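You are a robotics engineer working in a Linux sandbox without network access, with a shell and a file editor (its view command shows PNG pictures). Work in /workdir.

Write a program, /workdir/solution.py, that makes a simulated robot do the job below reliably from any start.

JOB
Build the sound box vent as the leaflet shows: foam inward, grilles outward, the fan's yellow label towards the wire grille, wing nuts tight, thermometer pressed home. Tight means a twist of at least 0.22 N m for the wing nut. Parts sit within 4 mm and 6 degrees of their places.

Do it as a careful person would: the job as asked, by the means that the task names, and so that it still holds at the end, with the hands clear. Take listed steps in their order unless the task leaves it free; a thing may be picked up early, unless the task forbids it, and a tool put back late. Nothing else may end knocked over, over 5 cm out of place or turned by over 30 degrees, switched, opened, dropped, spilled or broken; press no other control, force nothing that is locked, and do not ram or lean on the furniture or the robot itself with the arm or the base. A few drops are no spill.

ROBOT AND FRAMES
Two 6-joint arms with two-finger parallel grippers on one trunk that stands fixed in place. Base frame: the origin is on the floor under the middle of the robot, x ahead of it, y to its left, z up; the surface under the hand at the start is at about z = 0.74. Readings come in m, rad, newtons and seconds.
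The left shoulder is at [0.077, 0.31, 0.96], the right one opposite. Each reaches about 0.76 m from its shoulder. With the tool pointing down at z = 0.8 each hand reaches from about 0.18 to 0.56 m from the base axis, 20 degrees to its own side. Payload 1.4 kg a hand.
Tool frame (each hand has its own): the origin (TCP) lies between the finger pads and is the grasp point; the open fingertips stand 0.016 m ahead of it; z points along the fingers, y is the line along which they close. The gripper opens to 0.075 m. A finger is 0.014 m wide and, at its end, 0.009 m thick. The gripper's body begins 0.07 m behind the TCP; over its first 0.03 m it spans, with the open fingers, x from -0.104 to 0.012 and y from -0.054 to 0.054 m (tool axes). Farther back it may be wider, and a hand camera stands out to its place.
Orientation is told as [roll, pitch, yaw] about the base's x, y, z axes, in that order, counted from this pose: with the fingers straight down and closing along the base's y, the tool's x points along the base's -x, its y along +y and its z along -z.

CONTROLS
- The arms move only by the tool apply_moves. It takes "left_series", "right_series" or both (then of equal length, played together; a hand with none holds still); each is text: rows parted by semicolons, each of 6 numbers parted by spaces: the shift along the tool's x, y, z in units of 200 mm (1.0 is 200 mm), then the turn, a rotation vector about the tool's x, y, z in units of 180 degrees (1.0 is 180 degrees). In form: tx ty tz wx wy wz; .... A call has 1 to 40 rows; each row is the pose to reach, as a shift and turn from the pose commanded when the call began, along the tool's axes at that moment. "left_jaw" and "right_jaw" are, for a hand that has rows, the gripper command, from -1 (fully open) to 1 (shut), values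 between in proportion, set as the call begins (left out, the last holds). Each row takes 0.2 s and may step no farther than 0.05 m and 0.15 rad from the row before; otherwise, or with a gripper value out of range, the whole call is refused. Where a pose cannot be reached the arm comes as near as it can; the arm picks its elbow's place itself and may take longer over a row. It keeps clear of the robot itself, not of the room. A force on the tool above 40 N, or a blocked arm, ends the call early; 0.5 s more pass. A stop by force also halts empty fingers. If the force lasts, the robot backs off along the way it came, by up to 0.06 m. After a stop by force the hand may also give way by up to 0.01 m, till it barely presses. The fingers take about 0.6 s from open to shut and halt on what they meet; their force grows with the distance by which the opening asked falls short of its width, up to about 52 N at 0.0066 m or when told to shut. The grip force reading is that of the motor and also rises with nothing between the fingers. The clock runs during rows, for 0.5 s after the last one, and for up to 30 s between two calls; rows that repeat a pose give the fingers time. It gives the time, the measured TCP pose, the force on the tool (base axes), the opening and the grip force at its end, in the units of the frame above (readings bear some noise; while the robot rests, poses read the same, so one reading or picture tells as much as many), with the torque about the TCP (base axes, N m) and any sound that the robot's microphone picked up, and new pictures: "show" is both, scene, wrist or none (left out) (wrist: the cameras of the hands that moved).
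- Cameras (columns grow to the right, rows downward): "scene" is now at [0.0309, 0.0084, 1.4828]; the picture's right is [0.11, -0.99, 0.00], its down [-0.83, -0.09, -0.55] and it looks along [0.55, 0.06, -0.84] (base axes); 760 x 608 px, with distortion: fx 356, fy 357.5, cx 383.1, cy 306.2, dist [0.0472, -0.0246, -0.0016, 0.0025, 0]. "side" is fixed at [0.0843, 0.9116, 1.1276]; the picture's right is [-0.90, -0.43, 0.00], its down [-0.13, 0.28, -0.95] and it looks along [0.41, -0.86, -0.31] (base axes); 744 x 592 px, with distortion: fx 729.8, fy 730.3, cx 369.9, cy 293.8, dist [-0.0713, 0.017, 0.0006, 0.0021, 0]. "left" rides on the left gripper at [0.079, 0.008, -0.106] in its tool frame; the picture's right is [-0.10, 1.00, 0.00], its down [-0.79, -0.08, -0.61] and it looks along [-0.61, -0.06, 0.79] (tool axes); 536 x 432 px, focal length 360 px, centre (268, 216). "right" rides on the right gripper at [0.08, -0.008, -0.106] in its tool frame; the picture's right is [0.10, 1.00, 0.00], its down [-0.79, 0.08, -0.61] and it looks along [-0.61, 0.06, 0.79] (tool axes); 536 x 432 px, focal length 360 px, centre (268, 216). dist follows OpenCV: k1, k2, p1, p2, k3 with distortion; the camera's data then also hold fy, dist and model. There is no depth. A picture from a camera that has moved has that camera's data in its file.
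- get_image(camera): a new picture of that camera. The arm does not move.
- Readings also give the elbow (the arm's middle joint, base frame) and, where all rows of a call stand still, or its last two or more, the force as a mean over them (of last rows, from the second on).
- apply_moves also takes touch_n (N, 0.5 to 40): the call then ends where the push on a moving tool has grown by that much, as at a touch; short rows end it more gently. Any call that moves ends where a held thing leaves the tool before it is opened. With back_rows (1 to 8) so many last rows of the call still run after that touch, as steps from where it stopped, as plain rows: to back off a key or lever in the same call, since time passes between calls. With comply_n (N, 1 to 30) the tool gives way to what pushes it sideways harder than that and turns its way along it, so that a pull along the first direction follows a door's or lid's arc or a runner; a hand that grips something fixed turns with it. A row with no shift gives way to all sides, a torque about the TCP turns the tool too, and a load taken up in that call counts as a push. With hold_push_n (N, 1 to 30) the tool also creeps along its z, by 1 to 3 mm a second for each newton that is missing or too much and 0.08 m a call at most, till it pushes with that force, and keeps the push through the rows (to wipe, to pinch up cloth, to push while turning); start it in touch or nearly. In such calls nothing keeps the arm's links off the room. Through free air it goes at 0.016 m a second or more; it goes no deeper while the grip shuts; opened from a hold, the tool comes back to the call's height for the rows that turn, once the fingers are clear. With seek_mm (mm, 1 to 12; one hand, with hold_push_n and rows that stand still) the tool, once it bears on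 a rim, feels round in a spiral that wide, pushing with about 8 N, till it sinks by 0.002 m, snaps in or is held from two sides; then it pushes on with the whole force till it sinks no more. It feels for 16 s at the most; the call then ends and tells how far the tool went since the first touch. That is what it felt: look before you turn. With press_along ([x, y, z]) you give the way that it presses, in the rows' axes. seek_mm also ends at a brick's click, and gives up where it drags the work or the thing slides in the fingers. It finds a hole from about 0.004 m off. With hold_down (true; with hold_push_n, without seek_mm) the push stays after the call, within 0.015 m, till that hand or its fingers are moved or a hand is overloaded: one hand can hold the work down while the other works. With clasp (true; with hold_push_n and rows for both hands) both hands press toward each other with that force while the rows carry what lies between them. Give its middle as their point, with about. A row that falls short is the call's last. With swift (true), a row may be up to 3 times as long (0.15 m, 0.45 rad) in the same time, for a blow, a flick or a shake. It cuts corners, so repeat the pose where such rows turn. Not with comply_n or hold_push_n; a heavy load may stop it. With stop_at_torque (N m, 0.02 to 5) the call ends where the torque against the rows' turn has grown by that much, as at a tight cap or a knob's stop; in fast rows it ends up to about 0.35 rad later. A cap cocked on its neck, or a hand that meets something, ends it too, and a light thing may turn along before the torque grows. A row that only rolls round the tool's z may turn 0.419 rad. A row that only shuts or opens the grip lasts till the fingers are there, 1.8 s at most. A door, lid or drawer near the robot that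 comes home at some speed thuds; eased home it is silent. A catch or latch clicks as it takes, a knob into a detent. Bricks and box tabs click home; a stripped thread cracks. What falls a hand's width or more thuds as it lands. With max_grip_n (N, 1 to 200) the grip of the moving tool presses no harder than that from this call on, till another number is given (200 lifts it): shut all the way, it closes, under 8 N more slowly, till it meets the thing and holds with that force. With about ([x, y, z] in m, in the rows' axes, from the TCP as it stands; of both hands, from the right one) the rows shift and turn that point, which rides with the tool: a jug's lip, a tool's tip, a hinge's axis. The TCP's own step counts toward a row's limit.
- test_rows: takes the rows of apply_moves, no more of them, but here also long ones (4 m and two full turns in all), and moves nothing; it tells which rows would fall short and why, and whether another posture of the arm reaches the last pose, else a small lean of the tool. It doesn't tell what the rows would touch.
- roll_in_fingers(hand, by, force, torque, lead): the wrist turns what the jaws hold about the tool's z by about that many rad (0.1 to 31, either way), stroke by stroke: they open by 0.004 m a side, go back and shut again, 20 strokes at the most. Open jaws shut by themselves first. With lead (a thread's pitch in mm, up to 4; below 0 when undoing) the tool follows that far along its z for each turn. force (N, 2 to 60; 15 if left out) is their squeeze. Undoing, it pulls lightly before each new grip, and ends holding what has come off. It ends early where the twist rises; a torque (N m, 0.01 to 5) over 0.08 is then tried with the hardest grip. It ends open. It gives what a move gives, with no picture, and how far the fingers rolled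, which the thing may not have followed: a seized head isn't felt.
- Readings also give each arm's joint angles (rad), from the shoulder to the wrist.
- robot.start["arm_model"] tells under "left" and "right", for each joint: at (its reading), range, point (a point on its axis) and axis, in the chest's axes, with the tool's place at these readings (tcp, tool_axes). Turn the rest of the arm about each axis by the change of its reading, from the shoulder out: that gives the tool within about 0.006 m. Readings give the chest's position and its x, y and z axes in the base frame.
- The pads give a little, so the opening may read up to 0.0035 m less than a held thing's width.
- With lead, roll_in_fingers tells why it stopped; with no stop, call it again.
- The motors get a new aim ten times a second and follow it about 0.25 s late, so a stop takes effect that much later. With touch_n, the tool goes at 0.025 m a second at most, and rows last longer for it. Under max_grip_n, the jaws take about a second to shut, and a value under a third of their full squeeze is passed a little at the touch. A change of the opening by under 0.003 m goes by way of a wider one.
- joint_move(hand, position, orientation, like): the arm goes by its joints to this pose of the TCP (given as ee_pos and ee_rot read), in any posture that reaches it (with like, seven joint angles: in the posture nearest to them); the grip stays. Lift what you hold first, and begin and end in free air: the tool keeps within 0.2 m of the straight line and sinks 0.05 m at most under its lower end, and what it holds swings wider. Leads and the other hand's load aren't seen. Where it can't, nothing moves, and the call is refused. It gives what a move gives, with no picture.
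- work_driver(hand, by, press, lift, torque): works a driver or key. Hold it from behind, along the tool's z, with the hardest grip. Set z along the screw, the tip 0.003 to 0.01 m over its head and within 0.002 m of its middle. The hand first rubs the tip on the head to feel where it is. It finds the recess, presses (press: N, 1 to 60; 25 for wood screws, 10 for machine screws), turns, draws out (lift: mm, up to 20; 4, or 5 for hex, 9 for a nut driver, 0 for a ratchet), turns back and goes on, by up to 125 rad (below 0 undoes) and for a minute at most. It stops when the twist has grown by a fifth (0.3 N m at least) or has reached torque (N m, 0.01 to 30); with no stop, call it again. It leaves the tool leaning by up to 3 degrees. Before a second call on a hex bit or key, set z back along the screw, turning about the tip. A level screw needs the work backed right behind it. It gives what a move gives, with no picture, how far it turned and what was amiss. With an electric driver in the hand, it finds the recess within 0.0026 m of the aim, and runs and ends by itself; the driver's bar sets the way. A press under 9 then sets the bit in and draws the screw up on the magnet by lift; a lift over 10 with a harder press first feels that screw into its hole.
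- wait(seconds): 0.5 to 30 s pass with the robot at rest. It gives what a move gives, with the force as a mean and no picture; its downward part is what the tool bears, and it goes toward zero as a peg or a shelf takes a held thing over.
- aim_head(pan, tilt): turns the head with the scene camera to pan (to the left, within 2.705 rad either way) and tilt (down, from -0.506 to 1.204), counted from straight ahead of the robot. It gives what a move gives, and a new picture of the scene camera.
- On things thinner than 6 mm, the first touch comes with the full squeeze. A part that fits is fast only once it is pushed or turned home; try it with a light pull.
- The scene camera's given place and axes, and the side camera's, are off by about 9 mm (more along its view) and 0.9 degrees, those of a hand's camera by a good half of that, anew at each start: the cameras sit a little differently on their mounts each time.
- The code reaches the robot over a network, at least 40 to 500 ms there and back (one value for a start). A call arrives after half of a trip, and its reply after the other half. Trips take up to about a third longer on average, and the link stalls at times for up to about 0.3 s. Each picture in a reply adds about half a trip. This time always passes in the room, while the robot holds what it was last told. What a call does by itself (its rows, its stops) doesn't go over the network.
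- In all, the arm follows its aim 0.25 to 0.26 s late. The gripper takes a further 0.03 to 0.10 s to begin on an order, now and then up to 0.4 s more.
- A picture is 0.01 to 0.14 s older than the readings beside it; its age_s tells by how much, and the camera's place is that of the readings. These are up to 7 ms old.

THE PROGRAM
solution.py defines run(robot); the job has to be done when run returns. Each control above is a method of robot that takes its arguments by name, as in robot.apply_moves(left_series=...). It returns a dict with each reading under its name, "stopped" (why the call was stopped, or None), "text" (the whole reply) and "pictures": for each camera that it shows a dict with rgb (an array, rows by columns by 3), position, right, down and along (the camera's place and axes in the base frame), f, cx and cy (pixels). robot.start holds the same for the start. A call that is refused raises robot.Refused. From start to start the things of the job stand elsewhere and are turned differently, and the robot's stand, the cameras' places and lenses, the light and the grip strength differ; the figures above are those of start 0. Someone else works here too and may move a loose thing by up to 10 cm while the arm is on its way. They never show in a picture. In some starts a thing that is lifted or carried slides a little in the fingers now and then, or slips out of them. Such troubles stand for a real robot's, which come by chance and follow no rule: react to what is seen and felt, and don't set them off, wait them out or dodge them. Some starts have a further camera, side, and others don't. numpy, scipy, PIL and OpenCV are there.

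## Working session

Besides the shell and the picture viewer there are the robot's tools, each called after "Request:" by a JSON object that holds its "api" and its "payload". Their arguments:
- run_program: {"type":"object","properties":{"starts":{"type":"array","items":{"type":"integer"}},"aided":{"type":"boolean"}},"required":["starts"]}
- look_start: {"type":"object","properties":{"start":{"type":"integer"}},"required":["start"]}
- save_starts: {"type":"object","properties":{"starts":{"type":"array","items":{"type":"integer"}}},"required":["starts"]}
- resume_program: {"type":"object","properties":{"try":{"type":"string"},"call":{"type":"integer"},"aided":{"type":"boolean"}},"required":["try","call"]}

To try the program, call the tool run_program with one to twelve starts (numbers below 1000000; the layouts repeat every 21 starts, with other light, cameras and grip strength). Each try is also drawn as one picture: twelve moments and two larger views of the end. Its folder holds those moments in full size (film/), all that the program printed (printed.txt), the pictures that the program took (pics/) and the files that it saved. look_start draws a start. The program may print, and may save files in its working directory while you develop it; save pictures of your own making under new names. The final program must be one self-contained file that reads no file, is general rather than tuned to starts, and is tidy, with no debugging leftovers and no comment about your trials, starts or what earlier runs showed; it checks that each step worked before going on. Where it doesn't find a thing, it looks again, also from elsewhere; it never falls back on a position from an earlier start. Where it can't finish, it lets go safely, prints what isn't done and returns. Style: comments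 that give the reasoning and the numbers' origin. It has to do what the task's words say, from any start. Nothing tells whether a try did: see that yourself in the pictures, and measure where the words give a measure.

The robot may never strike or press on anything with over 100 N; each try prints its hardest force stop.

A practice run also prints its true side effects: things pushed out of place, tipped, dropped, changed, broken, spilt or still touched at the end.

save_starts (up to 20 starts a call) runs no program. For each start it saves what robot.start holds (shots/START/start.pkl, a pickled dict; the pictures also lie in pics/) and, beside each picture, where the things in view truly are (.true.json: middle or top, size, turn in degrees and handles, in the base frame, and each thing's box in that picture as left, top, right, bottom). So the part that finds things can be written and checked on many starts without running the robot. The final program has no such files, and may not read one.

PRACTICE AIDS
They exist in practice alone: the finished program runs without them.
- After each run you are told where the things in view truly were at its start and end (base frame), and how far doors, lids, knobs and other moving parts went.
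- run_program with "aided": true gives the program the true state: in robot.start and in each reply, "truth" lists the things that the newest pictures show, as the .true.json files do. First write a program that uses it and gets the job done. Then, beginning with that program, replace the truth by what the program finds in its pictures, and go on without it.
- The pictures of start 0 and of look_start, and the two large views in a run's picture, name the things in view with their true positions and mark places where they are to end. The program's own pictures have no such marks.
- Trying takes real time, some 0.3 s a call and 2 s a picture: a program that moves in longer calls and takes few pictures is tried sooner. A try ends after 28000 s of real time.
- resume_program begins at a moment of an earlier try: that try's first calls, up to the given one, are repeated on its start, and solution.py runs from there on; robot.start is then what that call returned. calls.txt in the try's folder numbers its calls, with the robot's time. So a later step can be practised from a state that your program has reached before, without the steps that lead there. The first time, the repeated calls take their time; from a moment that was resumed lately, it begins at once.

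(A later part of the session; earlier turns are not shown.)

```bash
cd /workdir; cat dev/k7.py dev/xlog.py dev/mock.py
```

```text
PITCH = 0.001
# The job asks for 0.22 N m; the reading holds up to 0.1 N m of the wrist's own friction, and some noise.
TIGHT = 0.4


class Job(Hands):
    def survey(self):
        for name, arm in self.arms.items():
            raised = up(max(0, 0.97 - arm.pose[2, 3])) @ arm.pose
            arm.follow([ik(name, raised)[0], ik(name, park_pose(name))[0]], jaw=OPENING)
        self.rig.call("aim_head", pan=0.0, tilt=0.95)
        self.room.survey(self.rig.picture("scene"))
        self.floor, self.lid = self.room.things["floor"][0], self.room.things["lid"][0]

    def calibrate(self):
        for name in ("right", "left"):
            arm = self.arms[name]
            for point, far in ((self.floor.pose[:3, 3], 0.34), (self.room.things["tray" if name == "right" else "rack"][0].pose[:3, 3], 0.3)):
                self.view(arm, point, far)
                self.glance(arm)

    def draw_near(self):
        x, y = self.floor.pose[:2, 3]
        if x > 0.39:
            self.drag(self.floor, 0.37, [y, y - 0.01, y + 0.01])

    def seats(self, kind, k, both=False):
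        x, y, yaw = SEATS[kind][k]
        return [Seat(self.floor, place(x, y, yaw + a), TAB * MM, -0.003 * (kind == "wall")) for a in ((0, 180) if both else (0,))]

    def panel(self, kind, k):
        self.bring(self.room.things[kind][k], self.seats(kind, k, kind in ("baffle", "filter")))

    def wall(self, k):
        near = min(self.seats("wall", 0) + self.seats("wall", 1), key=lambda seat: seat.pose[0, 3] * (1 - 2 * k))
        self.bring(self.room.things["wall"][k], [near])

    def close_lid(self):
        self.locate(self.lid)
        seat = Seat(self.floor, place(0, 0, 0, TALL), (STUD_TOP - TALL) * MM)
        for _ in range(3):
            if Planner(self.room, self.lid).leg([seat]):
                break
            y = self.lid.pose[1, 3]
            self.drag(self.lid, 0.5, [y + math.copysign(d, y) for d in (0.04, 0.02, 0, -0.02)], 6)
        self.bring(self.lid, [seat])

    def studs(self, kind, height, twist=0.0):
        """Seats on each stud that waits for such a part, with the part's foot that high above the floor."""
        def bears(part, at):
            return any(thing.parent is self.floor and np.allclose(thing.T[:2, 3] / MM, at, atol=20) for thing in self.room.things[part])

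        return [Seat(self.floor, place(*at, yaw, height), (STUD_TOP - height) * MM, twist=twist)
                for at in STUDS if not bears(kind, at) and (kind == "buffer" or bears("buffer", at))
                for yaw in range(0, 360, 20 if twist else 360)]

    def buffer(self, k):
        self.bring(self.room.things["buffer"][k], self.studs("buffer", TALL + LID))

    def nut(self, k):
        # A nut slides 6.5 mm on to its stud before the thread takes.
        self.bring(self.room.things["nut"][k], self.studs("nut", STUD_TOP - 6.5, -math.pi), self.screw_on)

    def screw_on(self, arm, seat):
        """Set the held nut on its stud and run it down in half turns, the open fingers going back round the wings."""
        nut = arm.held
        self.lower(arm, seat)
        axis, grip, travel = pose(nut.pose[:3, 3]), arm.pose, seat.T[2, 3] - (TALL + LID + 8) * MM
        nut.put(self.floor, seat.T, SEATED)
        arm.held = None

        def twist(start, end, drop, step, **options):
            """Turn the hand clockwise about the stud from one angle to another. Returns the angle reached and the torque."""
            angles = np.linspace(start, end, 1 + math.ceil(abs(end - start) / step - 1e-6))[1:]
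            tools = axis @ flat_pose(0, 0, -drop, -angles) @ inv(axis) @ grip
            reply = arm.follow(list(arm.solve(tools)[0]), learn=False, swift=step > 0.15, **options)
            reached = (yaw_of(grip @ inv(arm.pose)) + 1) % (2 * math.pi) - 1
            say("   twist", end / DEG, reached / DEG, reply["t"], gap(tools[-1], arm.pose)[:3] * 1e3, arm.force, np.array(reply[arm.name + "_wrist_torque"]) * 100, arm.width * 1e3)
            return (reached, None) if reply["stopped"] else (end, reply[arm.name + "_wrist_torque"][2])

        # The thread takes about 12 half turns. The last of them go in steps, since only at rest the torque reads true
        # and a stop comes late; from the first sign of resistance the steps are fine.
        half_turns, angle, fine = 0, 0.0, 0
        while half_turns < 20:
            drop = min((half_turns + 0.5) * PITCH / 2, travel) + 0.001
            if angle > math.pi - 0.01:
                arm.set_jaw(0.056)
                twist(angle, 0, drop - 0.001, 0.32)
                arm.set_jaw(0)
                half_turns, angle = half_turns + 1, 0.0
                if not 0.008 < arm.width < 0.02:
                    raise Trouble("the fingers have lost the nut")
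            size = 2.5 * DEG if fine else math.pi if half_turns < 11 else 12 * DEG
            angle, torque = twist(angle, min(angle + size, math.pi), drop, 0.27 if size > 1 else 0.07, **{} if fine else {"stop_at_torque": 0.3})
            if torque is not None and torque > TIGHT and fine:
                break
            fine = 16 if torque is None or torque > 0.17 else max(fine - 1, 0)
        else:
            raise Trouble("the nut does not get tight")
        say("   tight", half_turns, angle / DEG, torque)
        nut.put(self.floor, up(-travel) @ seat.T @ flat_pose(0, 0, 0, -angle), spread(0.5, 1.5, 1, 10))
        self.floor.loosen(spread(2, 0, 0, 1), True)
        arm.relax()
        arm.set_jaw(0.056)
        arm.lift(0.035)
        self.sight(arm, nut)
        say("   lies", (inv(self.floor.pose) @ nut.pose)[:3, 3] * 1e3)
        tell(self, nut)  # DEV

    def thermometer(self):
        """Stand its stem in the lid's hole, as deep as the grip allows, and push it home with the fingertips."""
        thing, home = self.room.things["thermometer"][0], place(*PROBE_HOLE, 0, LID)
        self.bring(thing, [Seat(self.lid, place(*PROBE_HOLE, yaw, LID + out), (30 - out) * MM, cost=out / 10)
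                           for out in (8, 18) for yaw in range(0, 360, 30)])
        thing.loosen(spread(0, 5, 0, 0))
        tips = self.lid.pose @ home @ up(0.0098) @ np.array([tip_pinch(heading(a), tilt) for a in range(0, 360, 20) for tilt in (0, 12, 24)])
        for push in (0.015, 0.028, 0.04):
            options = [(strain(np.minimum(*arm.solve(up(np.array([[-push], [0.04]])) @ tips)[1])) - 3 * tips[:, 2, 2] * -1, arm) for arm in self.arms.values()]
            cost, arm = min(options, key=lambda option: option[0].min())
            grip = inv(self.lid.pose) @ tips[cost.argmin()]
            arm.jaw = 0.002
            self.travel(arm, up(0.04) @ self.lid.pose @ grip)
            self.glance(arm, thing)
            arm.home_in(up(0.025) @ self.lid.pose @ grip, 0.002, tries=2)
            arm.glide(up(-push) @ self.lid.pose @ grip, step=0.005, learn=False)
            say("   pushed", gap(self.lid.pose @ grip, arm.pose)[:3] * 1e3, arm.force)
            arm.relax()
            arm.lift(0.04)
            thing.put(self.lid, home, spread(0.5, 4, 1, 0))
            self.view(arm, middle(thing), 0.2, [1, 0, -0.7])
            self.sight(arm, thing)
            say("   lies", thing.T[:3, 3] * 1e3)
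            if thing.T[2, 3] - home[2, 3] < 0.0025:
                return
        raise Trouble("the thermometer does not go home")

    def steps(self):
        P = functools.partial
        return [self.survey, self.calibrate, self.draw_near] + [P(self.panel, "baffle", k) for k in (2, 1, 0)] + [
            P(self.panel, "fan", 0), P(self.panel, "filter", 0), P(self.panel, "louvre", 0), P(self.panel, "grille", 0),
            P(self.wall, 0), P(self.wall, 1), self.close_lid] + [
            P(self.buffer, k) for k in range(4)] + [P(self.nut, k) for k in range(4)] + [self.thermometer]


# ---- development only ----
import pickle, time, traceback, io, zlib, types, os
np.set_printoptions(suppress=True, linewidth=250, precision=2)
def _f(x):
    if isinstance(x, (float, np.floating)): return '%.4g' % x if abs(x) < .1 else '%.2f' % x
    if isinstance(x, np.ndarray): return '[' + ' '.join('%.1f' % v for v in x.ravel()) + ']'
    if isinstance(x, (tuple, list)): return '(' + ' '.join(map(_f, x)) + ')'
    return str(x)
def say(*a):
    with open('out.txt', 'a') as f: print(*map(_f, a), file=f)
class Logged:
    def __init__(s, robot, n=0):
        s.r = robot; s.start = robot.start; s.Refused = robot.Refused; s.n = n; s.cap = 1e9; s.truth = {}; s.log = []; s.note(robot.start)
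    def note(s, o):
        s.t = o.get('t', getattr(s, '__dict__').get('t', 0))
        if 'truth' in o and o.get('pictures'): s.truth = o['truth']
    def __getattr__(s, name):
        def f(**k):
            if s.t > s.cap: raise RuntimeError('step takes too long')
            s.n += 1; o = getattr(s.r, name)(**k); s.note(o)
            s.log.append((s.n, name, k, {a: b for a, b in o.items() if a != 'pictures'}))
            if o.get('pictures'): s.pic = o['pictures']
            for key in o:
                if 'reach' in key or 'sound' in key or 'heard' in key or key == 'stopped' and o[key]: say('   !!', s.n, key, str(o[key])[:150])
            return o
        return f
_known = lambda: {**{'shape ' + k: v for k, v in SHAPES.items()}, **{k: v for k, v in globals().items() if isinstance(v, type) and v.__module__ == Rig.__module__}}
def dumps(job):
    ids = {id(v): k for k, v in _known().items()}; ids[id(job.rig.robot)] = 'robot'
    class P(pickle.Pickler):
        def persistent_id(s, o): return ids.get(id(o))
    b = io.BytesIO(); P(b).dump(job); return zlib.compress(b.getvalue(), 1)
def loads(b, robot=None):
    known = _known(); known['robot'] = robot or 'robot'
    class U(pickle.Unpickler):
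        def persistent_load(s, k): return known[k]
    return U(io.BytesIO(zlib.decompress(b))).load()
def snap(job, picture, thing=None):
    R = job.rig.robot; cam = [k for k, a in job.arms.items() if a.camera is picture.camera] or ['scene']
    open('snap_%03d.pkl' % R.n, 'wb').write(pickle.dumps((cam[0], {k: cv2.imencode('.png', v)[1] if k == 'rgb' else v for k, v in R.pic[cam[0]].items()}, dumps(job))))
    say('      @%d' % R.n) if thing is None else None
NAMES = dict(floor='vent floor', lid='vent lid', baffle='foam baffle', fan='cooling fan', filter='blue dust filter', louvre='louvre panel', grille='wire grille panel', wall='side wall', buffer='rubber buffer', nut='wing nut', thermometer='thermometer')
def tell(job, thing):
    tr = [t for t in job.rig.robot.truth if NAMES[thing.name] in t['name']]
    if tr:
        c = carry(thing.pose, thing.shape.centre); t = min(tr, key=lambda t: np.linalg.norm(t['centre'] - c))
        say('   truth', thing.name, np.array(t['centre']) * 1e3, t['yaw'], t['tilt'], 'belief off', (c - t['centre']) * 1e3)
STEP_CAP = 420
def run(robot):
    first = 0
    if RESUME:
        R = Logged(robot, RESUME[1]); first, b = pickle.load(open('/workdir/runs/%s/state_%03d.pkl' % RESUME, 'rb')); job = loads(b, R)
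        for a in job.arms.values(): a.update(robot.start) if 'left_ee_pos' in robot.start else 0; a.hand.loosen(PLAY); a.resync()
        job.floor.loosen(spread(3, 0, 0, 1))
    else:
        R = Logged(robot); job = Job(R)
    try:
        for k, step in list(enumerate(job.steps()))[first:LAST]:
            open('state_%03d.pkl' % R.n, 'wb').write(pickle.dumps((k, dumps(job))))
            say('== step', k, getattr(step, 'args', ''), 'call', R.n, 'cpu', time.process_time(), 't', R.t)
            R.cap = R.t + STEP_CAP; step()
        open('state_%03d.pkl' % R.n, 'wb').write(pickle.dumps((LAST, dumps(job)))); say('== end call', R.n, 't', R.t)
    except Exception:
        say(traceback.format_exc())
    finally:
        pickle.dump(R.log, open('log.pkl', 'wb'))
# kinematic dry run of the whole job on true layouts: python mock.py verbose layouts...
exec(open('/workdir/dev/lib.py').read()); exec(open('/workdir/dev/truth.py').read())
V=int(sys.argv[1]); _s=say; L=[]
def say(*a):
    if V>1 or 'TROUBLE' in a[0] or V and ('plan' in a[0] or 'meeting' in a[0]): _s(*a)
import types
def tell(*a): pass
class R:
    n=0
    def __init__(s,l): s.start=pickle.load(open(f'/workdir/shots/{l}/start.pkl','rb'))
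def setq(arm,q,w=None):
    arm.q=np.array(q); arm.command=arm.q.copy()
    if w is not None: arm.width=w
    for node,T in zip(arm.links+[arm.hand],arm_links(arm.name,arm.q)): node.read=T
    for node,side in zip(arm.fingers,(1,-1)): node.read=pose([0,side*arm.width/2,0])
def follow(arm,path,learn=True,jaw=None,**o):
    R.n+=1; R.rows+=len(path)+4
    if jaw: arm.jaw=jaw
    setq(arm,path[-1],jaw if jaw else None); return {'stopped':0,'t':0,arm.name+'_wrist_torque':[0,0,1]}
Arm.follow=follow; Arm.relax=lambda a:0
def set_jaw(a,w,**o): a.jaw=w; setq(a,a.q,w or a.want); R.n+=1; R.rows+=6
Arm.set_jaw=set_jaw
_close=Hands.close
def close(s,arm,thing,grip,force=200): arm.want=grip.width; _close(s,arm,thing,grip,force); L.append(thing.name[:3]+arm.name[0].upper())
Hands.close=close
Hands.review=lambda s:0; Hands.glance=lambda s,*a: types.SimpleNamespace(share=1); Hands.confirm=lambda s,*a: True; Hands.overview=lambda s: None
_find=Room.find; Room.find=lambda s,*a: 3; fit=lambda *a,**k: 1; hunt=lambda *a,**k: 1; World.note=()
def locate(s,thing,seats=()):
    thing.sure=True
    arm=s.arms["left" if middle(thing)[1] > 0 else "right"]; s.view(arm,middle(thing),min(0.19 + thing.shape.radius, 0.32))
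Hands.locate=locate
SEED=int(os.environ.get('SEED',0)); ONLY=eval(os.environ.get('ONLY','None'))
TH={0:(.385,-.407,3),1:(.432,-.422,0),2:(.507,-.584,0),3:(.555,-.283,1),4:(.556,-.447,0),5:(.66,-.27,0),6:(.69,-.17,0),7:(.5,-.58,0),8:(.745,-.259,0),10:(.675,-.222,0),13:(.342,-.305,1),16:(.72,-.2,0),19:(.73,-.25,0)}
def build(l):
    job=Job(R(l)); room=job.room; D=layout(l)
    pic=Picture(job.rig.robot.start['pictures']['scene'],job.rig.head); job.rig.head.read=camera_pose(job.rig.robot.start['pictures']['scene']); room.find_table(pic)
    for a in job.arms.values(): setq(a,ik(a.name,park_pose(a.name))[0]); a.camera.T=np.eye(4)
    def P(t,z): return flat_pose(*t['centre'][:2],z,t['yaw']*DEG)
    rack=room.add('rack',None,P(D['blue dust filter'][0],.758)); b=np.array([t['centre'] for t in D['rubber buffer']]); c=b.mean(0); d=b[b[:,1].argmax()]-b[b[:,1].argmin()]
    tray=room.add('tray',None,flat_pose(*c[:2],.778,math.atan2(d[1],d[0])-math.pi/2)@pose([.075,0,0]))
    for board,C in((rack,RACKED),(tray,ON_TRAY)):
        for n,pl in C.items():
            for at in pl: room.add(n,board,place(*at))
    job.floor=room.add('floor',None,P(D['vent floor'][0],.758)); job.lid=room.add('lid',None,P(D['vent lid'][0],.74))
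    room.add('leaflet',None,flat_pose(job.lid.pose[0,3]+.115,job.lid.pose[1,3]+.07,.74,0)@pose(R=turn(1,LEAFLET_LEAN)))
    for n,k in(('fan','cooling fan'),('baffle','foam baffle')):
        for t in D[k]:
            T=P(t,0)@pose(R=turn(0,t['tilt']*DEG))@pose(R=turn(2,math.pi*(n=='fan'))); T[:3,3]=t['centre']-T[:3,:3]@SHAPES[n].centre; room.add(n,None,T)
    rnd=np.random.default_rng(l+SEED); at=TH.get(l) or (*(tray.pose@pose([[.17,.06,0],[0,-.17,0],[.21,0,0]][l%3]))[:2,3],0)
    T=flat_pose(0,0,0,rnd.uniform(0,7))@attitudes('thermometer')[at[2]]; T[:2,3]+=at[:2]-carry(T,SHAPES['thermometer'].centre)[:2]
    room.add('thermometer',None,T)
    return job
_meet=Planner.meeting
def meeting(s,goals):
    r=_meet(s,goals)
    if not r:
        for seat in [None]+goals[:2]:
            print('   why',s.thing.name,(seat.pose if seat else s.thing.pose)[:3,3],[[(int(np.isfinite(s.costs(a,seat,e)).sum())) for e in(0,1)] for a in s.arms])
        pickle.dump((s,goals),open('/workdir/tmp/why.pkl','wb')) if 0 else 0
        raise Stop("no way for the "+s.thing.name)
    return r
class Stop(Exception): pass
Planner.meeting=meeting
_bring=Hands.bring
def tele(s,thing,goals,finish=None): thing.put(goals[0].parent,goals[0].T,SEATED); thing.sure=True
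def upto(l,n):
    job=build(l); Hands.bring=tele
    for k,step in list(enumerate(job.steps()))[2:n]:
        if k==12: tele(job,job.lid,[Seat(job.floor,place(0,0,0,TALL))])
        elif k==2:
            try: step()
            except Trouble as e: print('drag',e)
        else: step()
    Hands.bring=_bring; return job
if __name__=='__main__' and len(sys.argv)>2:
  for l in map(int,sys.argv[2:]):
    R.n=R.rows=0; job=upto(l,ONLY[0] if ONLY else 0); L.clear(); t=time.time(); bad=[]
    for k,step in list(enumerate(job.steps()))[ONLY[0] if ONLY else 1:ONLY[1] if ONLY else None]:
        saved=job.world.save()
        try: step()
        except (Trouble,Stop) as e:
            bad.append((k,str(e)))
            for a in job.arms.values(): a.held=None; setq(a,ik(a.name,park_pose(a.name))[0])
            if 2<k<21:
                job.world.restore(saved); Hands.bring=tele
                tele(job,job.lid,[Seat(job.floor,place(0,0,0,TALL))]) if k==12 else step()
                Hands.bring=_bring
    print(l,' '.join(L),bad,'calls',R.n,'rows',R.rows,'cpu %.0f'%(time.time()-t),flush=True)
```

```bash
cd /workdir; cat dev/k2.py dev/k3.py
```

```text
# ---------------------------------------------------------------------------------------------
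# The kit, measured from pictures (mm). A panel's origin is the middle of its shoulder, with x along it,
# z up and its marked side (grille, foam or label) towards +y; so a seated panel's origin lies on its board.

TABLE_Z = 0.74
TALL, TAB, LID = 87, 9, 9
STUDS = [(x, y) for x in (-138, 138) for y in (-73, 73)]
STUD_TOP = 116


def slot(x, y, long, wide, across=False):
    a, b = (wide, long) if across else (long, wide)
    return box(SLOT, (x - a / 2, x + a / 2), (y - b / 2, y + b / 2), (-1, 0.02))


def panel(material, length, tab, *faces):
    return Shape(box(material, length, 12, (0, TALL)), box(material, tab, 12, (-TAB, 0)), *faces)


def wing(side):
    outline = [(5, 3), (5, 8.6), (9.6, 17.2), (16.8, 17.2), (18.7, 12.2), (15.1, 5.3), (9, 3)]
    return CHROME, np.array([[side * x, y, z] for x, z in outline for y in (-1.8, 1.8)], float)


# Where the leaflet puts each panel on the floor: x, y (mm) and the way its marked side faces (degrees of yaw).
SEATS = {"baffle": [(-52, 14, 90), (-2, -14, 90), (48, 14, 90)], "fan": [(98, 0, -90)], "filter": [(-100, 0, 90)],
         "louvre": [(-140, 0, 90)], "grille": [(140, 0, -90)], "wall": [(0, 56, 180), (0, -56, 0)]}
# How the kit comes on its rack and its tray.
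RACKED = {"filter": [(0, 0, 0)], "louvre": [(-118, 0, 180)], "grille": [(118, 0, 180)],
          "wall": [(0, 115, 0), (0, 170, 0)]}
RACK_BAFFLES = [(x, 57.3, 0) for x in (-105.7, 0, 105.7)]
ON_TRAY = {kind: [(x, y, 0) for y in (82.5, 27.5, -27.5, -82.5)] for kind, x in (("buffer", -75), ("nut", -15))}
PROBE_HOLE = (72, 0)

SHAPES = {
    "floor": Shape(box(WOOD, 320, 170, (-18, 0)), slot(98, 0, 82, 27.3, True),
                   *[slot(x, y, 121.3, 13.8) for x, y, _ in SEATS["wall"]],
                   *[slot(x, y, 37.6, 13.6, True) for kind in ("baffle", "filter", "louvre", "grille") for x, y, _ in SEATS[kind]],
                   *[rod(METAL, 5.7, (0, STUD_TOP - 0.5), at, sides=8) for at in STUDS]),
    "lid": Shape(box(WOOD, 320.5, 170.5, (0.5, LID)), box(WOOD, (-49.5, 34.5), 20.4, (LID, 29)),
                 *[rod(HOLE, 8.2, (8, LID + 0.02), at, sides=8) for at in STUDS], rod(HOLE, 5.6, (8, LID + 0.02), PROBE_HOLE, sides=8)),
    "rack": Shape(box(WOOD, 332.5, (-25, 197), (-18, 0)), *[slot(x, y, 37.6, 13.6) for x, y, _ in RACK_BAFFLES]),
    "tray": Shape(box(WOOD, 241, 231, (-37, 0))),
    "baffle": panel(WOOD, 60, 36, *[box(DARK, 58, (6 * side, 10.5 * side), (3, 85)) for side in (1, -1)]),
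    "filter": panel(BLUE, 88, 36),
    "louvre": panel(WOOD, 88, 36, rod(METAL, 74, (6, 9), (0, 44), 1), rod(OTHER, 63, (-6.02, -5), (0, 44), 1)),
    "grille": panel(WOOD, 88, 36, rod(OTHER, 72, (6, 9), (0, 44), 1), rod(OTHER, 63, (-6.02, -5), (0, 44), 1)),
    "wall": panel(WOOD, 292, 120, box(DARK, 286, (6, 10.4), (2, 85))),
    "fan": Shape(box(DARK, 79.8, 24.9, (-TAB, 79.8 - TAB)), rod(YELLOW, 32, (11, 12.47), (0, 40 - TAB), 1)),
    "buffer": Shape(rod(DARK, 22, (0, 8))),
    "nut": Shape(rod(CHROME, 14, (0, 9), sides=12), wing(1), wing(-1)),
    "thermometer": Shape(rod(CHROME, 39.5, (0, 11.3), sides=20), rod(DIAL, 37, (10.5, 11.32)), rod(CHROME, 4.9, (-30, 0), sides=8)),
    "leaflet": Shape(box(PAPER, 4, 414, (0, 302))),
}
# The height of each thing's origin when it stands on the table (mm).
STANDS = dict(floor=18, lid=0, rack=18, tray=38, buffer=0, nut=0, leaflet=0, fan=TAB, baffle=TAB, filter=TAB,
              louvre=TAB, grille=TAB, wall=TAB)


LEAFLET_LEAN = 26.6 * DEG


def place(x, y, yaw=0, z=0):
    return flat_pose(x * MM, y * MM, z * MM, yaw * DEG)


# ---------------------------------------------------------------------------------------------
# Keeping clear: boxes against boxes.

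def boxes(placed):
    """The poses and half sizes of all boxes of these (poses, shape) pairs."""
    return (np.concatenate([T[..., None, :, :] @ shape.frames for T, shape in placed], -3),
            np.vstack([shape.halves for _, shape in placed]))


def clearance(movers, obstacles, cap=0.04):
    """For each of a row of poses of the moving boxes, their distance from the obstacles, up to `cap`
    (by separating axes, so never overstated; below zero where they overlap)."""
    (frames, half), (back, size) = movers, (inv(obstacles[0]), obstacles[1])
    local = frames[..., :3, 3] @ back[:, :3, :3].reshape(-1, 3).T + back[:, :3, 3].ravel()
    beyond = np.maximum(np.abs(local) - size.ravel(), 0) ** 2
    reach = (np.linalg.norm(half, axis=1)[:, None] + cap) ** 2
    row, mover, other = np.nonzero(beyond[..., 0::3] + beyond[..., 1::3] + beyond[..., 2::3] < reach)
    D = back[other] @ frames[row, mover]
    R = D[:, :3, :3]
    own, fixed = np.swapaxes(R, 1, 2), np.broadcast_to(np.eye(3), R.shape)
    axes = unit(np.concatenate([fixed, own, np.cross(fixed[:, :, None], own[:, None]).reshape(-1, 9, 3)], 1) + 1e-9)
    apart = np.abs(axes @ D[:, :3, 3:]) - np.abs(axes) @ size[other][..., None] - np.abs(axes @ R) @ half[mover][..., None]
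    result = np.full(len(frames), cap)
    np.minimum.at(result, row, apart.max((1, 2), initial=-1))
    return result


# ---------------------------------------------------------------------------------------------
# The arms: where they truly are, and how to bring them to a pose in spite of friction.

OPENING = 0.075
# A finger's cross-sections as the hand's camera shows them: height, front, back, inner and outer face (mm).
FINGER = [(15.6, 8.3, -4.2, 0, 0.6), (9.3, 6.1, -11.1, 0, 4.1), (-9.6, 6.6, -27.2, 0.6, 6.7),
          (-49.9, 6.8, -61, 3.1, 23.2)]


def finger_shape(side):
    rings = [np.array([[f, side * i, z], [b, side * i, z], [f, side * o, z], [b, side * (i + o) / 2, z]])
             for z, f, b, i, o in FINGER]
    return Shape(*[(DARK, np.vstack(pair)) for pair in zip(rings, rings[1:])],
                 box(OTHER, (-88, 10), (2 * side, 27 * side), (-69, -48)))


def finger_bulk(side):
    """The same outline in steps, and at least as thick as the description has the finger's end."""
    return Shape(*[box(OTHER, (back, 8), (0, side * thick), z) for z, back, thick in (
        ((13, 16), -5, 8), ((8, 13), -11, 8), ((1, 8), -18, 8), ((-10, 1), -27, 8), ((-23, -10), -38, 12), ((-36, -23), -50, 18),
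        ((-49, -36), -61, 23), ((-69, -49), -88, 27))])


FINGER_BULK = [finger_bulk(1), finger_bulk(-1)]
HAND_SHAPE = Shape(box(OTHER, (-104, 12), 112, (-100, -66)), rod(OTHER, 66, (-200, -100), (-44, 0), sides=8))
LINK_SHAPES = [None, Shape(box(OTHER, 70, 70, (40, 220)), box(OTHER, 110, 110, (220, 300))), Shape(box(OTHER, (-40, 280), 84, (-45, 55))),
               Shape(box(OTHER, (-40, 100), 72, (-110, 30))), None, None]
CAMERA_SHAPE = Shape(box(OTHER, 34, 34, (-32, -2)), box(OTHER, 14, (0, 75), (-70, -20)))
# What each joint's reading may be off by, and how far it rests short of its command (degrees).
JOINT_ERROR = np.array([1.6, 0.7, 0.7, 2.5, 2.2, 4.0]) * DEG
FRICTION = np.array([0.33, 1.25, 0.85, 0.65, 0.65, 0.75]) * DEG
PLAY, JITTER = spread(3.5, 3, 0.6, 0.7), spread(0.6, 0.5, 0.12, 0.16)
HAND_MOUNT = np.array([3 * MM, 3 * MM, 6.5 * MM, 0.3 * DEG, 0.3 * DEG, 0.3 * DEG])
# About how far the hand and its load travel for a radian of each joint (m).
LEVER = np.array([0.45, 0.45, 0.35, 0.28, 0.22, 0.14])


class Trouble(Exception):
    """A step did not work; whoever catches this looks again and tries anew."""


def camera_pose(data):
    u, _, v = np.linalg.svd(np.stack([data["right"], data["down"], data["along"]], 1))
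    return pose(data["position"], u @ v)


def read_pose(reply, hand):
    return pose(reply[hand + "_ee_pos"], Rotation.from_euler("xyz", reply[hand + "_ee_rot"]).as_matrix() @ DOWN)


class Arm:
    def __init__(self, rig, name):
        self.rig, self.name, self.links, world = rig, name, [], rig.world
        for axis, error, shape in zip(JOINT_AXES, JOINT_ERROR, LINK_SHAPES):
            self.links.append(Node(world, "link", (self.links or [None])[-1], None, np.eye(6)[3 + axis] * error, shape))
        self.hand = Node(world, "hand", self.links[-1], None, PLAY, HAND_SHAPE)
        self.fingers = [Node(world, "finger", self.hand, None, np.eye(6)[1] * 0.2 * MM, finger_shape(s)) for s in (1, -1)]
        self.camera = Node(world, "camera", self.hand, None, HAND_MOUNT, CAMERA_SHAPE)
        self.grasp = Node(world, "grasp", self.hand)
        start = rig.robot.start
        self.camera.read = inv(read_pose(start, name)) @ camera_pose(start["pictures"][name])
        self.q = ik(name, read_pose(start, name))[0]
        self.command = self.q.copy()
        self.lag = np.array([-FRICTION, FRICTION])
        self.held, self.jaw = None, OPENING
        self.update(start)

    def update(self, reply):
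        q = ik(self.name, read_pose(reply, self.name))[0]
        moved = np.abs(q - self.q).max()
        self.hand.fade(math.exp(-moved / (50 * DEG)), PLAY)
        self.hand.loosen(JITTER * min(moved / (0.3 * DEG), 1))
        self.q, self.width = q, reply[self.name + "_grip_width"]
        self.force = np.array(reply[self.name + "_wrist_force"])
        for node, T in zip(self.links + [self.hand], arm_links(self.name, q)):
            node.read = T
        for node, side in zip(self.fingers, (1, -1)):
            node.read = pose([0, side * self.width / 2, 0])

    @property
    def pose(self):
        return self.hand.pose

    @property
    def offsets(self):
        return np.array([rotvec(link.T[:3, :3])[axis] for link, axis in zip(self.links, JOINT_AXES)])

    def solve(self, T):
        """The joint readings at which the tool truly has the poses T, and the room left to the joints' ends."""
        return ik(self.name, T @ inv(self.hand.T), self.offsets)

    def parts(self, T, opening):
        """The hand's parts, as (poses, shape) pairs, with the tool at the poses T."""
        fingers = [(T @ flat_pose(0, side * opening / 2, 0, 0), shape) for side, shape in zip((1, -1), FINGER_BULK)]
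        return [(T, HAND_SHAPE), (T @ self.camera.read, CAMERA_SHAPE), *fingers]

    def boxes(self, q, opening=None):
        """The boxes of the arm at a row of joint readings: as it is now, or empty with this opening."""
        links = chain(self.name, q + self.offsets)
        T = links[-1] @ self.hand.T
        placed = [(link, shape) for link, shape in zip(links, LINK_SHAPES) if shape]
        if opening is None:
            opening = max(self.width, self.jaw)
            if self.held:
                placed.append((T @ inv(self.pose) @ self.held.pose, self.held.shape))
        return boxes(placed + self.parts(T, opening))

    def route(self, goal, obstacles, margin=0.025):
        """A joint path to the goal: straight up, along the straight joint line raised over whatever
        is in its way, and straight down. On a table higher is safer, so no search is needed."""
        line = np.linspace(self.q, goal, 3 + int(np.linalg.norm((goal - self.q) * LEVER) / 0.03))
        tools, layers, stuck = fk(self.name, line + self.offsets) @ self.hand.T, [line], False
        for height in np.arange(1, 19) * 0.015:
            q, room = self.solve(up(height) @ tools)
            # Where the tool cannot rise as it is turned, the shoulder alone lifts it on.
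            stuck = stuck | (room < 0.005)
            layers.append(np.where(stuck[:, None], layers[-1] - np.eye(6)[1] * 0.015 / LEVER[1], q))
        layers = np.array(layers)
        room = clearance(self.boxes(layers.reshape(-1, 6)), obstacles, margin).reshape(len(layers), -1)
        # The other hand may be overhead; then the way must stay lower.
        for top in (19, 12, 7, 3, 1):
            least = np.minimum.accumulate(room[top - 1::-1])[::-1]
            need = (least >= least[-1] - 0.001).argmax(0)
            if least[-1].min() > 0.006 and all(room[:need[k] + 1, k].min() > min(room[0, k] - 0.005, 0.003) for k in (0, -1)):
                break
        else:
            raise Trouble("no free way")
        n = np.arange(len(line))
        level = np.max([np.interp(n, [i, j], need[[i, j]], 0, 0) for i, j in itertools.combinations(n, 2)], 0)
        across = [[np.interp(level[k], range(len(layers)), joint) for joint in layers[:, k].T] for k in n]
        # The arm follows 0.25 s late, so it rests at the two corners not to cut them.
        return list(np.vstack([layers[need[0]:0:-2, 0][::-1], across[0 if need[0] else 1:], layers[need[-1]:0:-2, -1], line[-1:]]))

    def send(self, commands, jaw=None, **options):
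        """Play joint commands as rows, split where a row would step too far."""
        path, limits = [self.command], np.array([0.04, 0.14]) * (3 if options.get("swift") else 1)
        for q in commands:
            for count in itertools.count(1):
                part = np.linspace(path[-1], q, count + 1)
                poses = fk(self.name, part)
                if (np.linalg.norm(gap(poses[:-1], poses[1:]).reshape(-1, 2, 3), axis=2) <= limits).all():
                    break
            path += list(part[1:])
        if jaw is not None:
            self.jaw = jaw
            options[self.name + "_jaw"] = float(np.clip(1 - 2 * jaw / OPENING, -1, 1))
        for first in range(1, len(path), 40):
            part = np.array(path[first:first + 40])
            rows = gap(fk(self.name, self.command), fk(self.name, part)) / np.repeat([0.2, math.pi], 3)
            options[self.name + "_series"] = "; ".join(" ".join("%.6f" % v for v in row) for row in rows)
            reply = self.rig.call("apply_moves", **options)
            self.command = self.q.copy() if reply["stopped"] else part[-1]
            if reply["stopped"]:
                break
            if "out of reach" in reply["text"]:
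                self.resync()
        return reply

    def follow(self, path, touching=False, **options):
        """Move the joints' readings along a path: each command runs ahead of its joint by the friction in the
        way it goes. In free air, that friction is learnt from where the joints come to rest. A tool that is
        `touching` stays behind its path, so each joint's way is then reckoned from where it stands."""
        commands, last, ahead, way = [], self.q, self.command - self.q, np.full(6, -1)
        learn = options.pop("learn", not touching)
        for q in path:
            since = self.q if touching else last
            moves = np.abs(q - since) > 0.04 * DEG
            way, last = np.where(moves, q > since, way), np.where(moves, q, since)
            ahead = np.where(moves, self.lag[way, range(6)], ahead)
            commands.append(np.clip(last + ahead, Q_LOW + 0.002, Q_HIGH - 0.002))
        reply = self.send(commands, **options)
        if reply["stopped"] and (learn or "left the tool" in reply["stopped"]):
            raise Trouble(reply["stopped"])
        for j in np.flatnonzero((way >= 0) & learn):
            self.lag[way[j], j] += 0.4 * np.clip(self.command[j] - self.q[j] - self.lag[way[j], j], -0.6 * DEG, 0.6 * DEG)
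        return reply

    def glide(self, *poses, step=0.012, **options):
        """Move the tool through these poses along straight lines."""
        path = [self.pose]
        for T in poses:
            way = gap(path[-1], T)
            count = 2 + int(max(np.linalg.norm(way[:3]) / step, np.linalg.norm(way[3:]) / 0.1))
            path += list(path[-1] @ nudge(np.linspace(0, 1, count + 1)[1:, None] * way))
        q, room = self.solve(np.array(path[1:]))
        if room.min() < -0.03:
            raise Trouble("out of reach")
        return self.follow(list(q), **options)

    def lift(self, height, **options):
        """Raise the tool by that much, or as far as it can go."""
        q, room = self.solve(up(np.linspace(0, height, 3 + int(height / 0.012))[1:]) @ self.pose)
        if room[0] > -0.01:
            self.follow(list(q[np.minimum.accumulate(room) > -0.01]), **options)

    def home_in(self, T, within, point=(0, 0, 0), tries=5):
        """Glide to T, and go on correcting until a point that rides with the tool is that near its place."""
        for _ in range(tries):
            miss = gap(self.pose, T)
            if max(np.linalg.norm(miss[:3] + np.cross(miss[3:], point)), 0.06 * np.linalg.norm(miss[3:])) < within:
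                break
            self.glide(T)

    def resync(self):
        """Make the command known again, after the robot could not reach it."""
        T = fk(self.name, self.q)
        self.command = self.q.copy()
        self.rig.call("joint_move", hand=self.name, position=T[:3, 3].tolist(),
                      orientation=Rotation.from_matrix(T[:3, :3] @ DOWN).as_euler("xyz").tolist())

    def relax(self):
        """Stop pressing: command each joint into the middle of its friction."""
        self.send([self.q + self.lag.mean(0)])

    def set_jaw(self, opening, **options):
        return self.send([self.command] * 2, jaw=opening, **options)


class Rig:
    """The robot and the belief about it and the room."""

    def __init__(self, robot):
        self.robot, self.world = robot, World()
        self.head = Node(self.world, "camera", None, None, 1.8 * HAND_MOUNT)
        self.arms = {name: Arm(self, name) for name in SIDE}

    def call(self, control, **arguments):
        reply = getattr(self.robot, control)(**arguments)
        if "left_ee_pos" in reply:
            for arm in self.arms.values():
                arm.update(reply)
        return reply

    def picture(self, camera):
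        data = self.call("get_image", camera=camera)["pictures"][camera]
        if camera in self.arms:
            return Picture(data, self.arms[camera].camera)
        self.head.read = camera_pose(data)
        return Picture(data, self.head)
```

```bash
cd /workdir; cat dev/k4.py; cat tmp/l2.py tmp/l3.py; cat dev/brief.sh
```

```text
# ---------------------------------------------------------------------------------------------
# Finding the things.

def sweep(attitudes, spots, yaws):
    """Every attitude (a pose at the table's origin), at every spot (x, y), turned by every yaw."""
    turned = (pose(R=turn(2, np.asarray(yaws, float)))[:, None] @ np.array(attitudes)).reshape(-1, 4, 4)
    return (pose(np.insert(np.asarray(spots, float), 2, 0, axis=1))[:, None] @ turned).reshape(-1, 4, 4)


def patch(middle, radius, step):
    line = np.arange(-round(radius / step), round(radius / step) + 1) * step
    grid = np.stack(np.meshgrid(line, line), -1).reshape(-1, 2)
    return grid[np.linalg.norm(grid, axis=1) <= radius + 1e-6] + middle[:2]


def resting(shape, R, level):
    """The pose with attitude R at which a shape's lowest corner lies at the given level."""
    return pose([0, 0, level - (shape.corners @ R.T)[:, 2].min()], R)


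# How things can come to lie, other than upright: turns about their x and y axes (degrees).
FACE_DOWN, FACE_UP, ON_END, ON_TOP = (-90, 0), (90, 0), (0, 90), (180, 0)
LYING = dict(baffle=[FACE_UP, ON_END, ON_TOP], filter=[FACE_UP, ON_END, ON_TOP], louvre=[FACE_UP, FACE_DOWN, ON_END, ON_TOP],
             grille=[FACE_UP, FACE_DOWN, ON_END, ON_TOP], wall=[FACE_UP, FACE_DOWN, ON_TOP], fan=[FACE_UP, FACE_DOWN],
             buffer=[(90, 0)], nut=[(90, 0), (122, 0)], thermometer=[(a, 0) for a in (92, 60, 35, 10, 180)])


def attitudes(kind, level=TABLE_Z):
    """The ways in which a thing can rest on a flat surface; the first is the usual one."""
    if kind == "leaflet":
        return [pose([0, 0, level], turn(1, LEAFLET_LEAN))]
    ways = [(0, 0)] * (kind != "thermometer") + LYING.get(kind, [])
    return [resting(SHAPES[kind], turn(0, a * DEG) @ turn(1, b * DEG), level) for a, b in ways]


# The table as a half-space, and the plate that carries the arms (measured from the side camera's pictures).
GROUND = Shape(box(GREEN, 4000, 4000, (-200, 0)), box(OTHER, (-100, 158), 1040, (75, 153)))
SEATED = spread(0.4, 0.2, 0.7, 0.6)
NOWHERE = up(-5)
BOARDS = ("rack", "tray", "floor", "lid")
COMES_ON = dict(baffle="rack", fan="tray", thermometer="tray")
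# What gives a thing away in a picture: a material, about how high that lies (mm), and how finely to search (mm).
SIGNS = dict(rack=(BLUE, 60, 12), leaflet=(PAPER, 0, 25), tray=(WOOD, 38, 15), floor=(WOOD, 18, 15), lid=(WOOD, 9, 15),
             fan=(DARK, 35, 12), baffle=(DARK, 40, 8), filter=(BLUE, 30, 10), louvre=(WOOD, 20, 12), grille=(WOOD, 20, 12),
             wall=(WOOD, 20, 15), buffer=(DARK, 7, 4), nut=(CHROME, 8, 4), thermometer=(CHROME, 15, 6))
TWINS = {"tray": (90, 180, 270), "floor": (180,), "lid": (180,), "fan": (180,)}


def middle(thing):
    return carry(thing.pose, thing.shape.centre)


def sits(thing, T, within):
    """Whether a thing is that near the pose T; how a round one is turned does not matter."""
    off = gap(T, thing.pose)
    if thing.name in ("buffer", "nut", "thermometer"):
        off[3:] = np.linalg.norm(T[:3, 2] - thing.pose[:3, 2]), 0, 0
    return (np.abs(off) < within).all()


class Room:
    def __init__(self, rig):
        self.rig, self.world, self.things = rig, rig.world, {}

    def add(self, kind, parent=None, T=None, sigma=None):
        thing = Node(self.world, kind, parent, NOWHERE if T is None else T, sigma, SHAPES[kind])
        # What does not ride on a board has to be seen from close by before it is taken.
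        thing.sure = parent is not None
        self.things.setdefault(kind, []).append(thing)
        return thing

    def at_rest(self, without=()):
        return [thing for things in self.things.values() for thing in things
                if thing.name != "leaflet" and not any(node in without for node in thing.line)]

    def obstacles(self, without=(), arm=None):
        """The boxes of the table, of all things but these and what rides on them, and of an arm."""
        frames, half = boxes([(up(TABLE_Z), GROUND)] + [(thing.pose, thing.shape) for thing in self.at_rest(without) + self.things["leaflet"]])
        if arm:
            more = arm.boxes(arm.q)
            frames, half = np.vstack([frames, more[0]]), np.vstack([half, more[1] + 0.01])
        return frames, half

    def on_level(self, picture, pixels, z):
        origin, rays = picture.camera.pose[:3, 3], picture.rays(np.asarray(pixels, float))
        return (origin + rays * (z - origin[2]) / np.minimum(rays[:, 2:], -1e-3))[:, :2]

    def find_table(self, picture):
        green = cv2.morphologyEx((picture.suits[..., GREEN] > 0.6).astype(np.uint8), cv2.MORPH_OPEN, np.ones((3, 3)))
        _, labels, stats, _ = cv2.connectedComponentsWithStats(cv2.dilate(green, np.ones((25, 25))))
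        # The rim is drawn in by 5 px (12 mm), about what the camera's own error may put it out by.
        green = cv2.erode(green, np.ones((11, 11))) * (labels == 1 + stats[1:, cv2.CC_STAT_AREA].argmax())
        pixels = np.argwhere(green)[::3, ::-1]
        rim = cv2.approxPolyDP(cv2.convexHull(pixels.astype(np.int32)), 2, True)[:, 0]
        self.outline = self.on_level(picture, rim, TABLE_Z)
        corners = np.array([[x, y, z] for x, y in self.outline / MM for z in (-30, 0)], float)
        self.table = Node(self.world, "table", None, pose([0, 0, TABLE_Z]), None, Shape((GREEN, corners)))

    def on_table(self, spots, margin):
        sides = self.table.shape.planes[np.abs(self.table.shape.planes[:, 2]) < 0.5]
        return spots[(spots @ sides[:, :2].T + sides[:, 3]).max(1) < -margin]

    def ground(self, spots, without=None):
        """The height of the table, or of the board that lies there, at each spot."""
        level = np.full(len(spots), TABLE_Z)
        for board in self.at_rest([without]):
            if board.name in BOARDS:
                corners = board.shape.corners[:8]
                local = carry(inv(board.pose), np.insert(spots, 2, board.pose[2, 3], axis=1))[:, :2]
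                over = ((local > corners.min(0)[:2]) & (local < corners.max(0)[:2])).all(1)
                level = np.where(over, np.maximum(level, board.pose[2, 3] + corners[:, 2].max()), level)
        return level

    def slots(self, kind):
        """The slots, as (board, pose on it), in which a panel of this kind can stand."""
        rack, floor = self.things["rack"][0], self.things["floor"][0]
        if kind == "wall":
            found = [(rack, at) for at in RACKED[kind]] + [(floor, at) for at in SEATS[kind]]
        elif kind == "fan":
            found = [(floor, at) for at in SEATS[kind]]
        else:
            found = [(rack, at) for at in RACK_BAFFLES + RACKED["filter"] + RACKED["louvre"] + RACKED["grille"]]
            found += [(floor, at) for at in SEATS[kind] + [(x, y, 0) for x in (-30, 0, 30) for _, y, _ in SEATS["wall"]]]
        return [(board, place(x, y, yaw + a)) for board, (x, y, yaw) in found for a in (0, 180)]

    def odd_spots(self, picture, thing):
        """Spots on the table under pixels that have the thing's colour and that nothing known accounts for."""
        material, height, step = SIGNS[thing.name]
        mask = cv2.morphologyEx((picture.suits[..., material] > 0.5).astype(np.uint8), cv2.MORPH_OPEN, np.ones((3, 3)))
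        pixels, found = np.argwhere(mask)[:, ::-1], []
        hidden = [node for node in self.world.nodes if thing in node.line]
        levels = np.unique(self.ground(patch(self.outline.mean(0), 0.8, 0.08), thing).round(2))
        for level in [TABLE_Z] if thing.name in BOARDS + ("leaflet",) else levels:
            z = level + height * MM
            spots = np.unique(np.round(self.on_level(picture, pixels, z) / (step * MM)), axis=0) * step * MM
            spots = self.on_table(spots, 0.005)
            if thing.name not in BOARDS + ("leaflet",):
                spots = spots[np.abs(self.ground(spots, thing) - level) < 0.007]
            seen = picture.project(np.insert(spots, 2, z, axis=1))
            known = self.world.cast(picture.camera.pose[:3, 3], picture.rays(seen), hidden)[2]
            found.append(spots[picture.suit(seen, known) < 0.5])
        return np.vstack(found)

    def find(self, picture, thing, near=None, seats=(), avoid=(), askew=False):
        """Find a thing, with what rides on it, anywhere or within 15 cm of a point, but not at the points to avoid.
        It may lie in one of the seats, or (askew) lean on something. Returns the match's merit."""
        kind, shape, spots = thing.name, thing.shape, self.odd_spots(picture, thing)
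        board = kind in BOARDS + ("leaflet",)
        if near is not None:
            spots = np.vstack([spots[np.linalg.norm(spots - near[:2], axis=1) < 0.15], patch(near, 0.01, 0.01)])
        poses = sweep(attitudes(kind), spots, np.arange(0, 360, 360 if kind == "buffer" and not askew else 7.5 if board else 15) * DEG)
        if not board:
            poses[:, :2, 3] -= carry(poses, shape.centre)[:, :2] - poses[:, :2, 3]
            poses[:, 2, 3] += self.ground(carry(poses, shape.centre)[:, :2], thing) - TABLE_Z
        # A thing mostly rests in its usual way, best of all in a slot or where it was, and near the board that it comes on.
        bonus = 0.3 * (poses[:, 2, 2] > 0.9) if kind != "thermometer" else -0.5 * (poses[:, 2, 2] < -0.9)
        slots = (self.slots(kind) if kind in SEATS else []) + [(seat.parent, seat.T) for seat in seats]
        likely = np.array([holder.pose @ T for holder, T in slots] + [thing.pose])
        likely = likely[(likely[:, 2, 3] > 0) & (near is None or np.linalg.norm(likely[:, :2, 3] - near[:2], axis=1) < 0.15)]
        poses, bonus = np.vstack([poses, likely]), np.append(bonus, np.full(len(likely), 0.5))
        centres = carry(poses, shape.centre)
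        if kind in COMES_ON and near is None:
            bonus -= 2 * np.maximum(np.linalg.norm(centres - middle(self.things[COMES_ON[kind]][0]), axis=1) - 0.3, 0)
        # No guess may lie within another thing, or a seated panel would be taken for its lost twin.
        free = np.all([node.shape.distance(carry(inv(node.pose), centres)) > 0.002 for node in self.at_rest([thing]) if not board and node.name != "floor"]
                      + [np.linalg.norm(centres - point, axis=1) > 0.06 for point in avoid] + [centres[:, 2] > 0], 0)
        if not free.any():
            return 0
        poses, bonus = poses[free], bonus[free]
        riders = {node: node.shape for node in self.at_rest() if node.parent is thing}
        thing.shape = Shape(*shape.solids, *[solid for node in riders for solid in node.shape.moved(node.T)])
        for node in riders:
            node.shape = None
        sigma = spread(8, 0.3, 0.05, 2.5) if board else spread(0.6 * SIGNS[kind][2], 0.5, 0.3, 8)
        if kind == "thermometer" or askew and not board:
            sigma = spread(0.6 * SIGNS[kind][2], 1 + 60 * shape.radius, 7, 8)
        merit = hunt(self.world, picture, thing, poses, sigma, 6 if near is None else 4, bonus, TWINS.get(kind, ()))
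        for node, own in {**riders, thing: shape}.items():
            node.shape = own
        for holder, T in slots:
            if sits(thing, holder.pose @ T, spread(6, 3, 5, 8)):
                thing.put(holder, T, SEATED)
        say("   find", kind, bool(thing.parent), merit, *self.world.note, len(poses), middle(thing) * 1e3, thing.pose[:3, 2], yaw_of(thing.pose) / DEG)
        return merit

    def survey(self, picture):
        """Find all things in the head's picture, the large ones first."""
        self.find_table(picture)
        for kind, contents in (("rack", RACKED), ("leaflet", {}), ("tray", ON_TRAY), ("floor", {}), ("lid", {})):
            board = self.add(kind)
            for name, places in contents.items():
                for at in places:
                    self.add(name, board, place(*at), SEATED if kind == "rack" else spread(1.5, 0.1, 0.1, 2))
            self.find(picture, board)
        for kind in ("fan", "baffle", "baffle", "baffle", "thermometer"):
            self.find(picture, self.add(kind))
import sys; sys.argv=['m','1']
exec(open('/workdir/dev/mock.py').read()); R.n=R.rows=0
def blockers(P,arm,g,place):
    T=place@P.ways.pose[g]; q,room=arm.solve(T[None]); mv=arm.boxes(q,opening_for(P.ways.width[g]))
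    names=['u1','u2','fore','wrist','hand','motor','cam','bracket']+['finger']*16; out=[]
    for th in [None]+P.room.at_rest():
        ob=boxes([(up(TABLE_Z),GROUND) if th is None else (th.pose,th.shape)])
        c=[clearance((mv[0][:,k:k+1],mv[1][k:k+1]),ob)[0] for k in range(len(names))]
        if min(c)<.002 and not(th is P.thing and np.argmin(c)>7 and min(c)>0): out.append('%s-%s %.0f'%(names[np.argmin(c)],th.name if th else 'table',min(c)*1e3))
    return '%.2f '%room[0]+', '.join(out)
if __name__=='__main__':
  job=upto(0,12); lid=job.lid; lid.put(None,flat_pose(.56,-.023,.74,math.pi/2),np.zeros(6))
  P=Planner(job.room,lid); seat=Seat(job.floor, place(0, 0, 0, TALL), (STUD_TOP - TALL) * MM)
  for arm in P.arms:
    c0,c1,c2=P.costs(arm,None,False),P.costs(arm,None,True),P.costs(arm,seat,True)
    print(arm.name,c2)
    for g in np.flatnonzero(np.isfinite(c0)): print(arm.name,P.ways.pose[g,:3,2],c0[g],c1[g],c2[g],blockers(P,arm,g,lid.pose))
exec(open('/workdir/tmp/l2.py').read().split("if __name__")[0])
job=upto(6,12); lid=job.lid; around=job.room.obstacles([lid]); rnd=np.random.default_rng(0)
for x,y in((.707,.044),(.691,-.003)):
  place_=flat_pose(x,y,.74,-math.pi/2)
  for RO,TI,OF in((39,40,0),(39,60,30),(48,60,30),(56,60,30)):
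    G=[];W=[];par=[]
    for _ in range(6000):
        roll=rnd.uniform(.6,1)*RO*rnd.choice([-1,1]); tilt=rnd.uniform(-TI,TI); off=OF*rnd.choice([-1,1]); flip=rnd.choice([-1,1])
        Rr=turn(0,roll*DEG); width=20.4*Rr[1,1]+19*abs(Rr[2,1]); tips=np.array([-7.5+off,0,10])-np.sign(roll)*(10.2*Y-width/2*Rr@Y)
        G.append(pinch(tips,flip*Rr@Y,Rr@slant(tilt),15)); W.append(width*MM); par.append((roll,tilt,off))
    G=np.array(G); W=np.array(W)
    for arm in list(job.arms.values())[:1]:
        q,room=arm.solve(place_@G); room=np.minimum(room,arm.solve(up(.03)@place_@G)[1]); k=np.argsort(-room)[:1]
        P=types.SimpleNamespace(ways=Grip(G,W,0),room=job.room,thing=lid); lid.put(None,place_,np.zeros(6))
        print(x,y,RO,TI,OF,np.round(par[k[0]]),q[k[0]]/DEG,room[k[0]],blockers(P,arm,k[0],place_))
#!/bin/bash
grep -E "^==|TROUBLE|plan|!!|lies|Error|width|sought|meeting" runs/$1*/out.txt | cut -c1-${2:-170}
```

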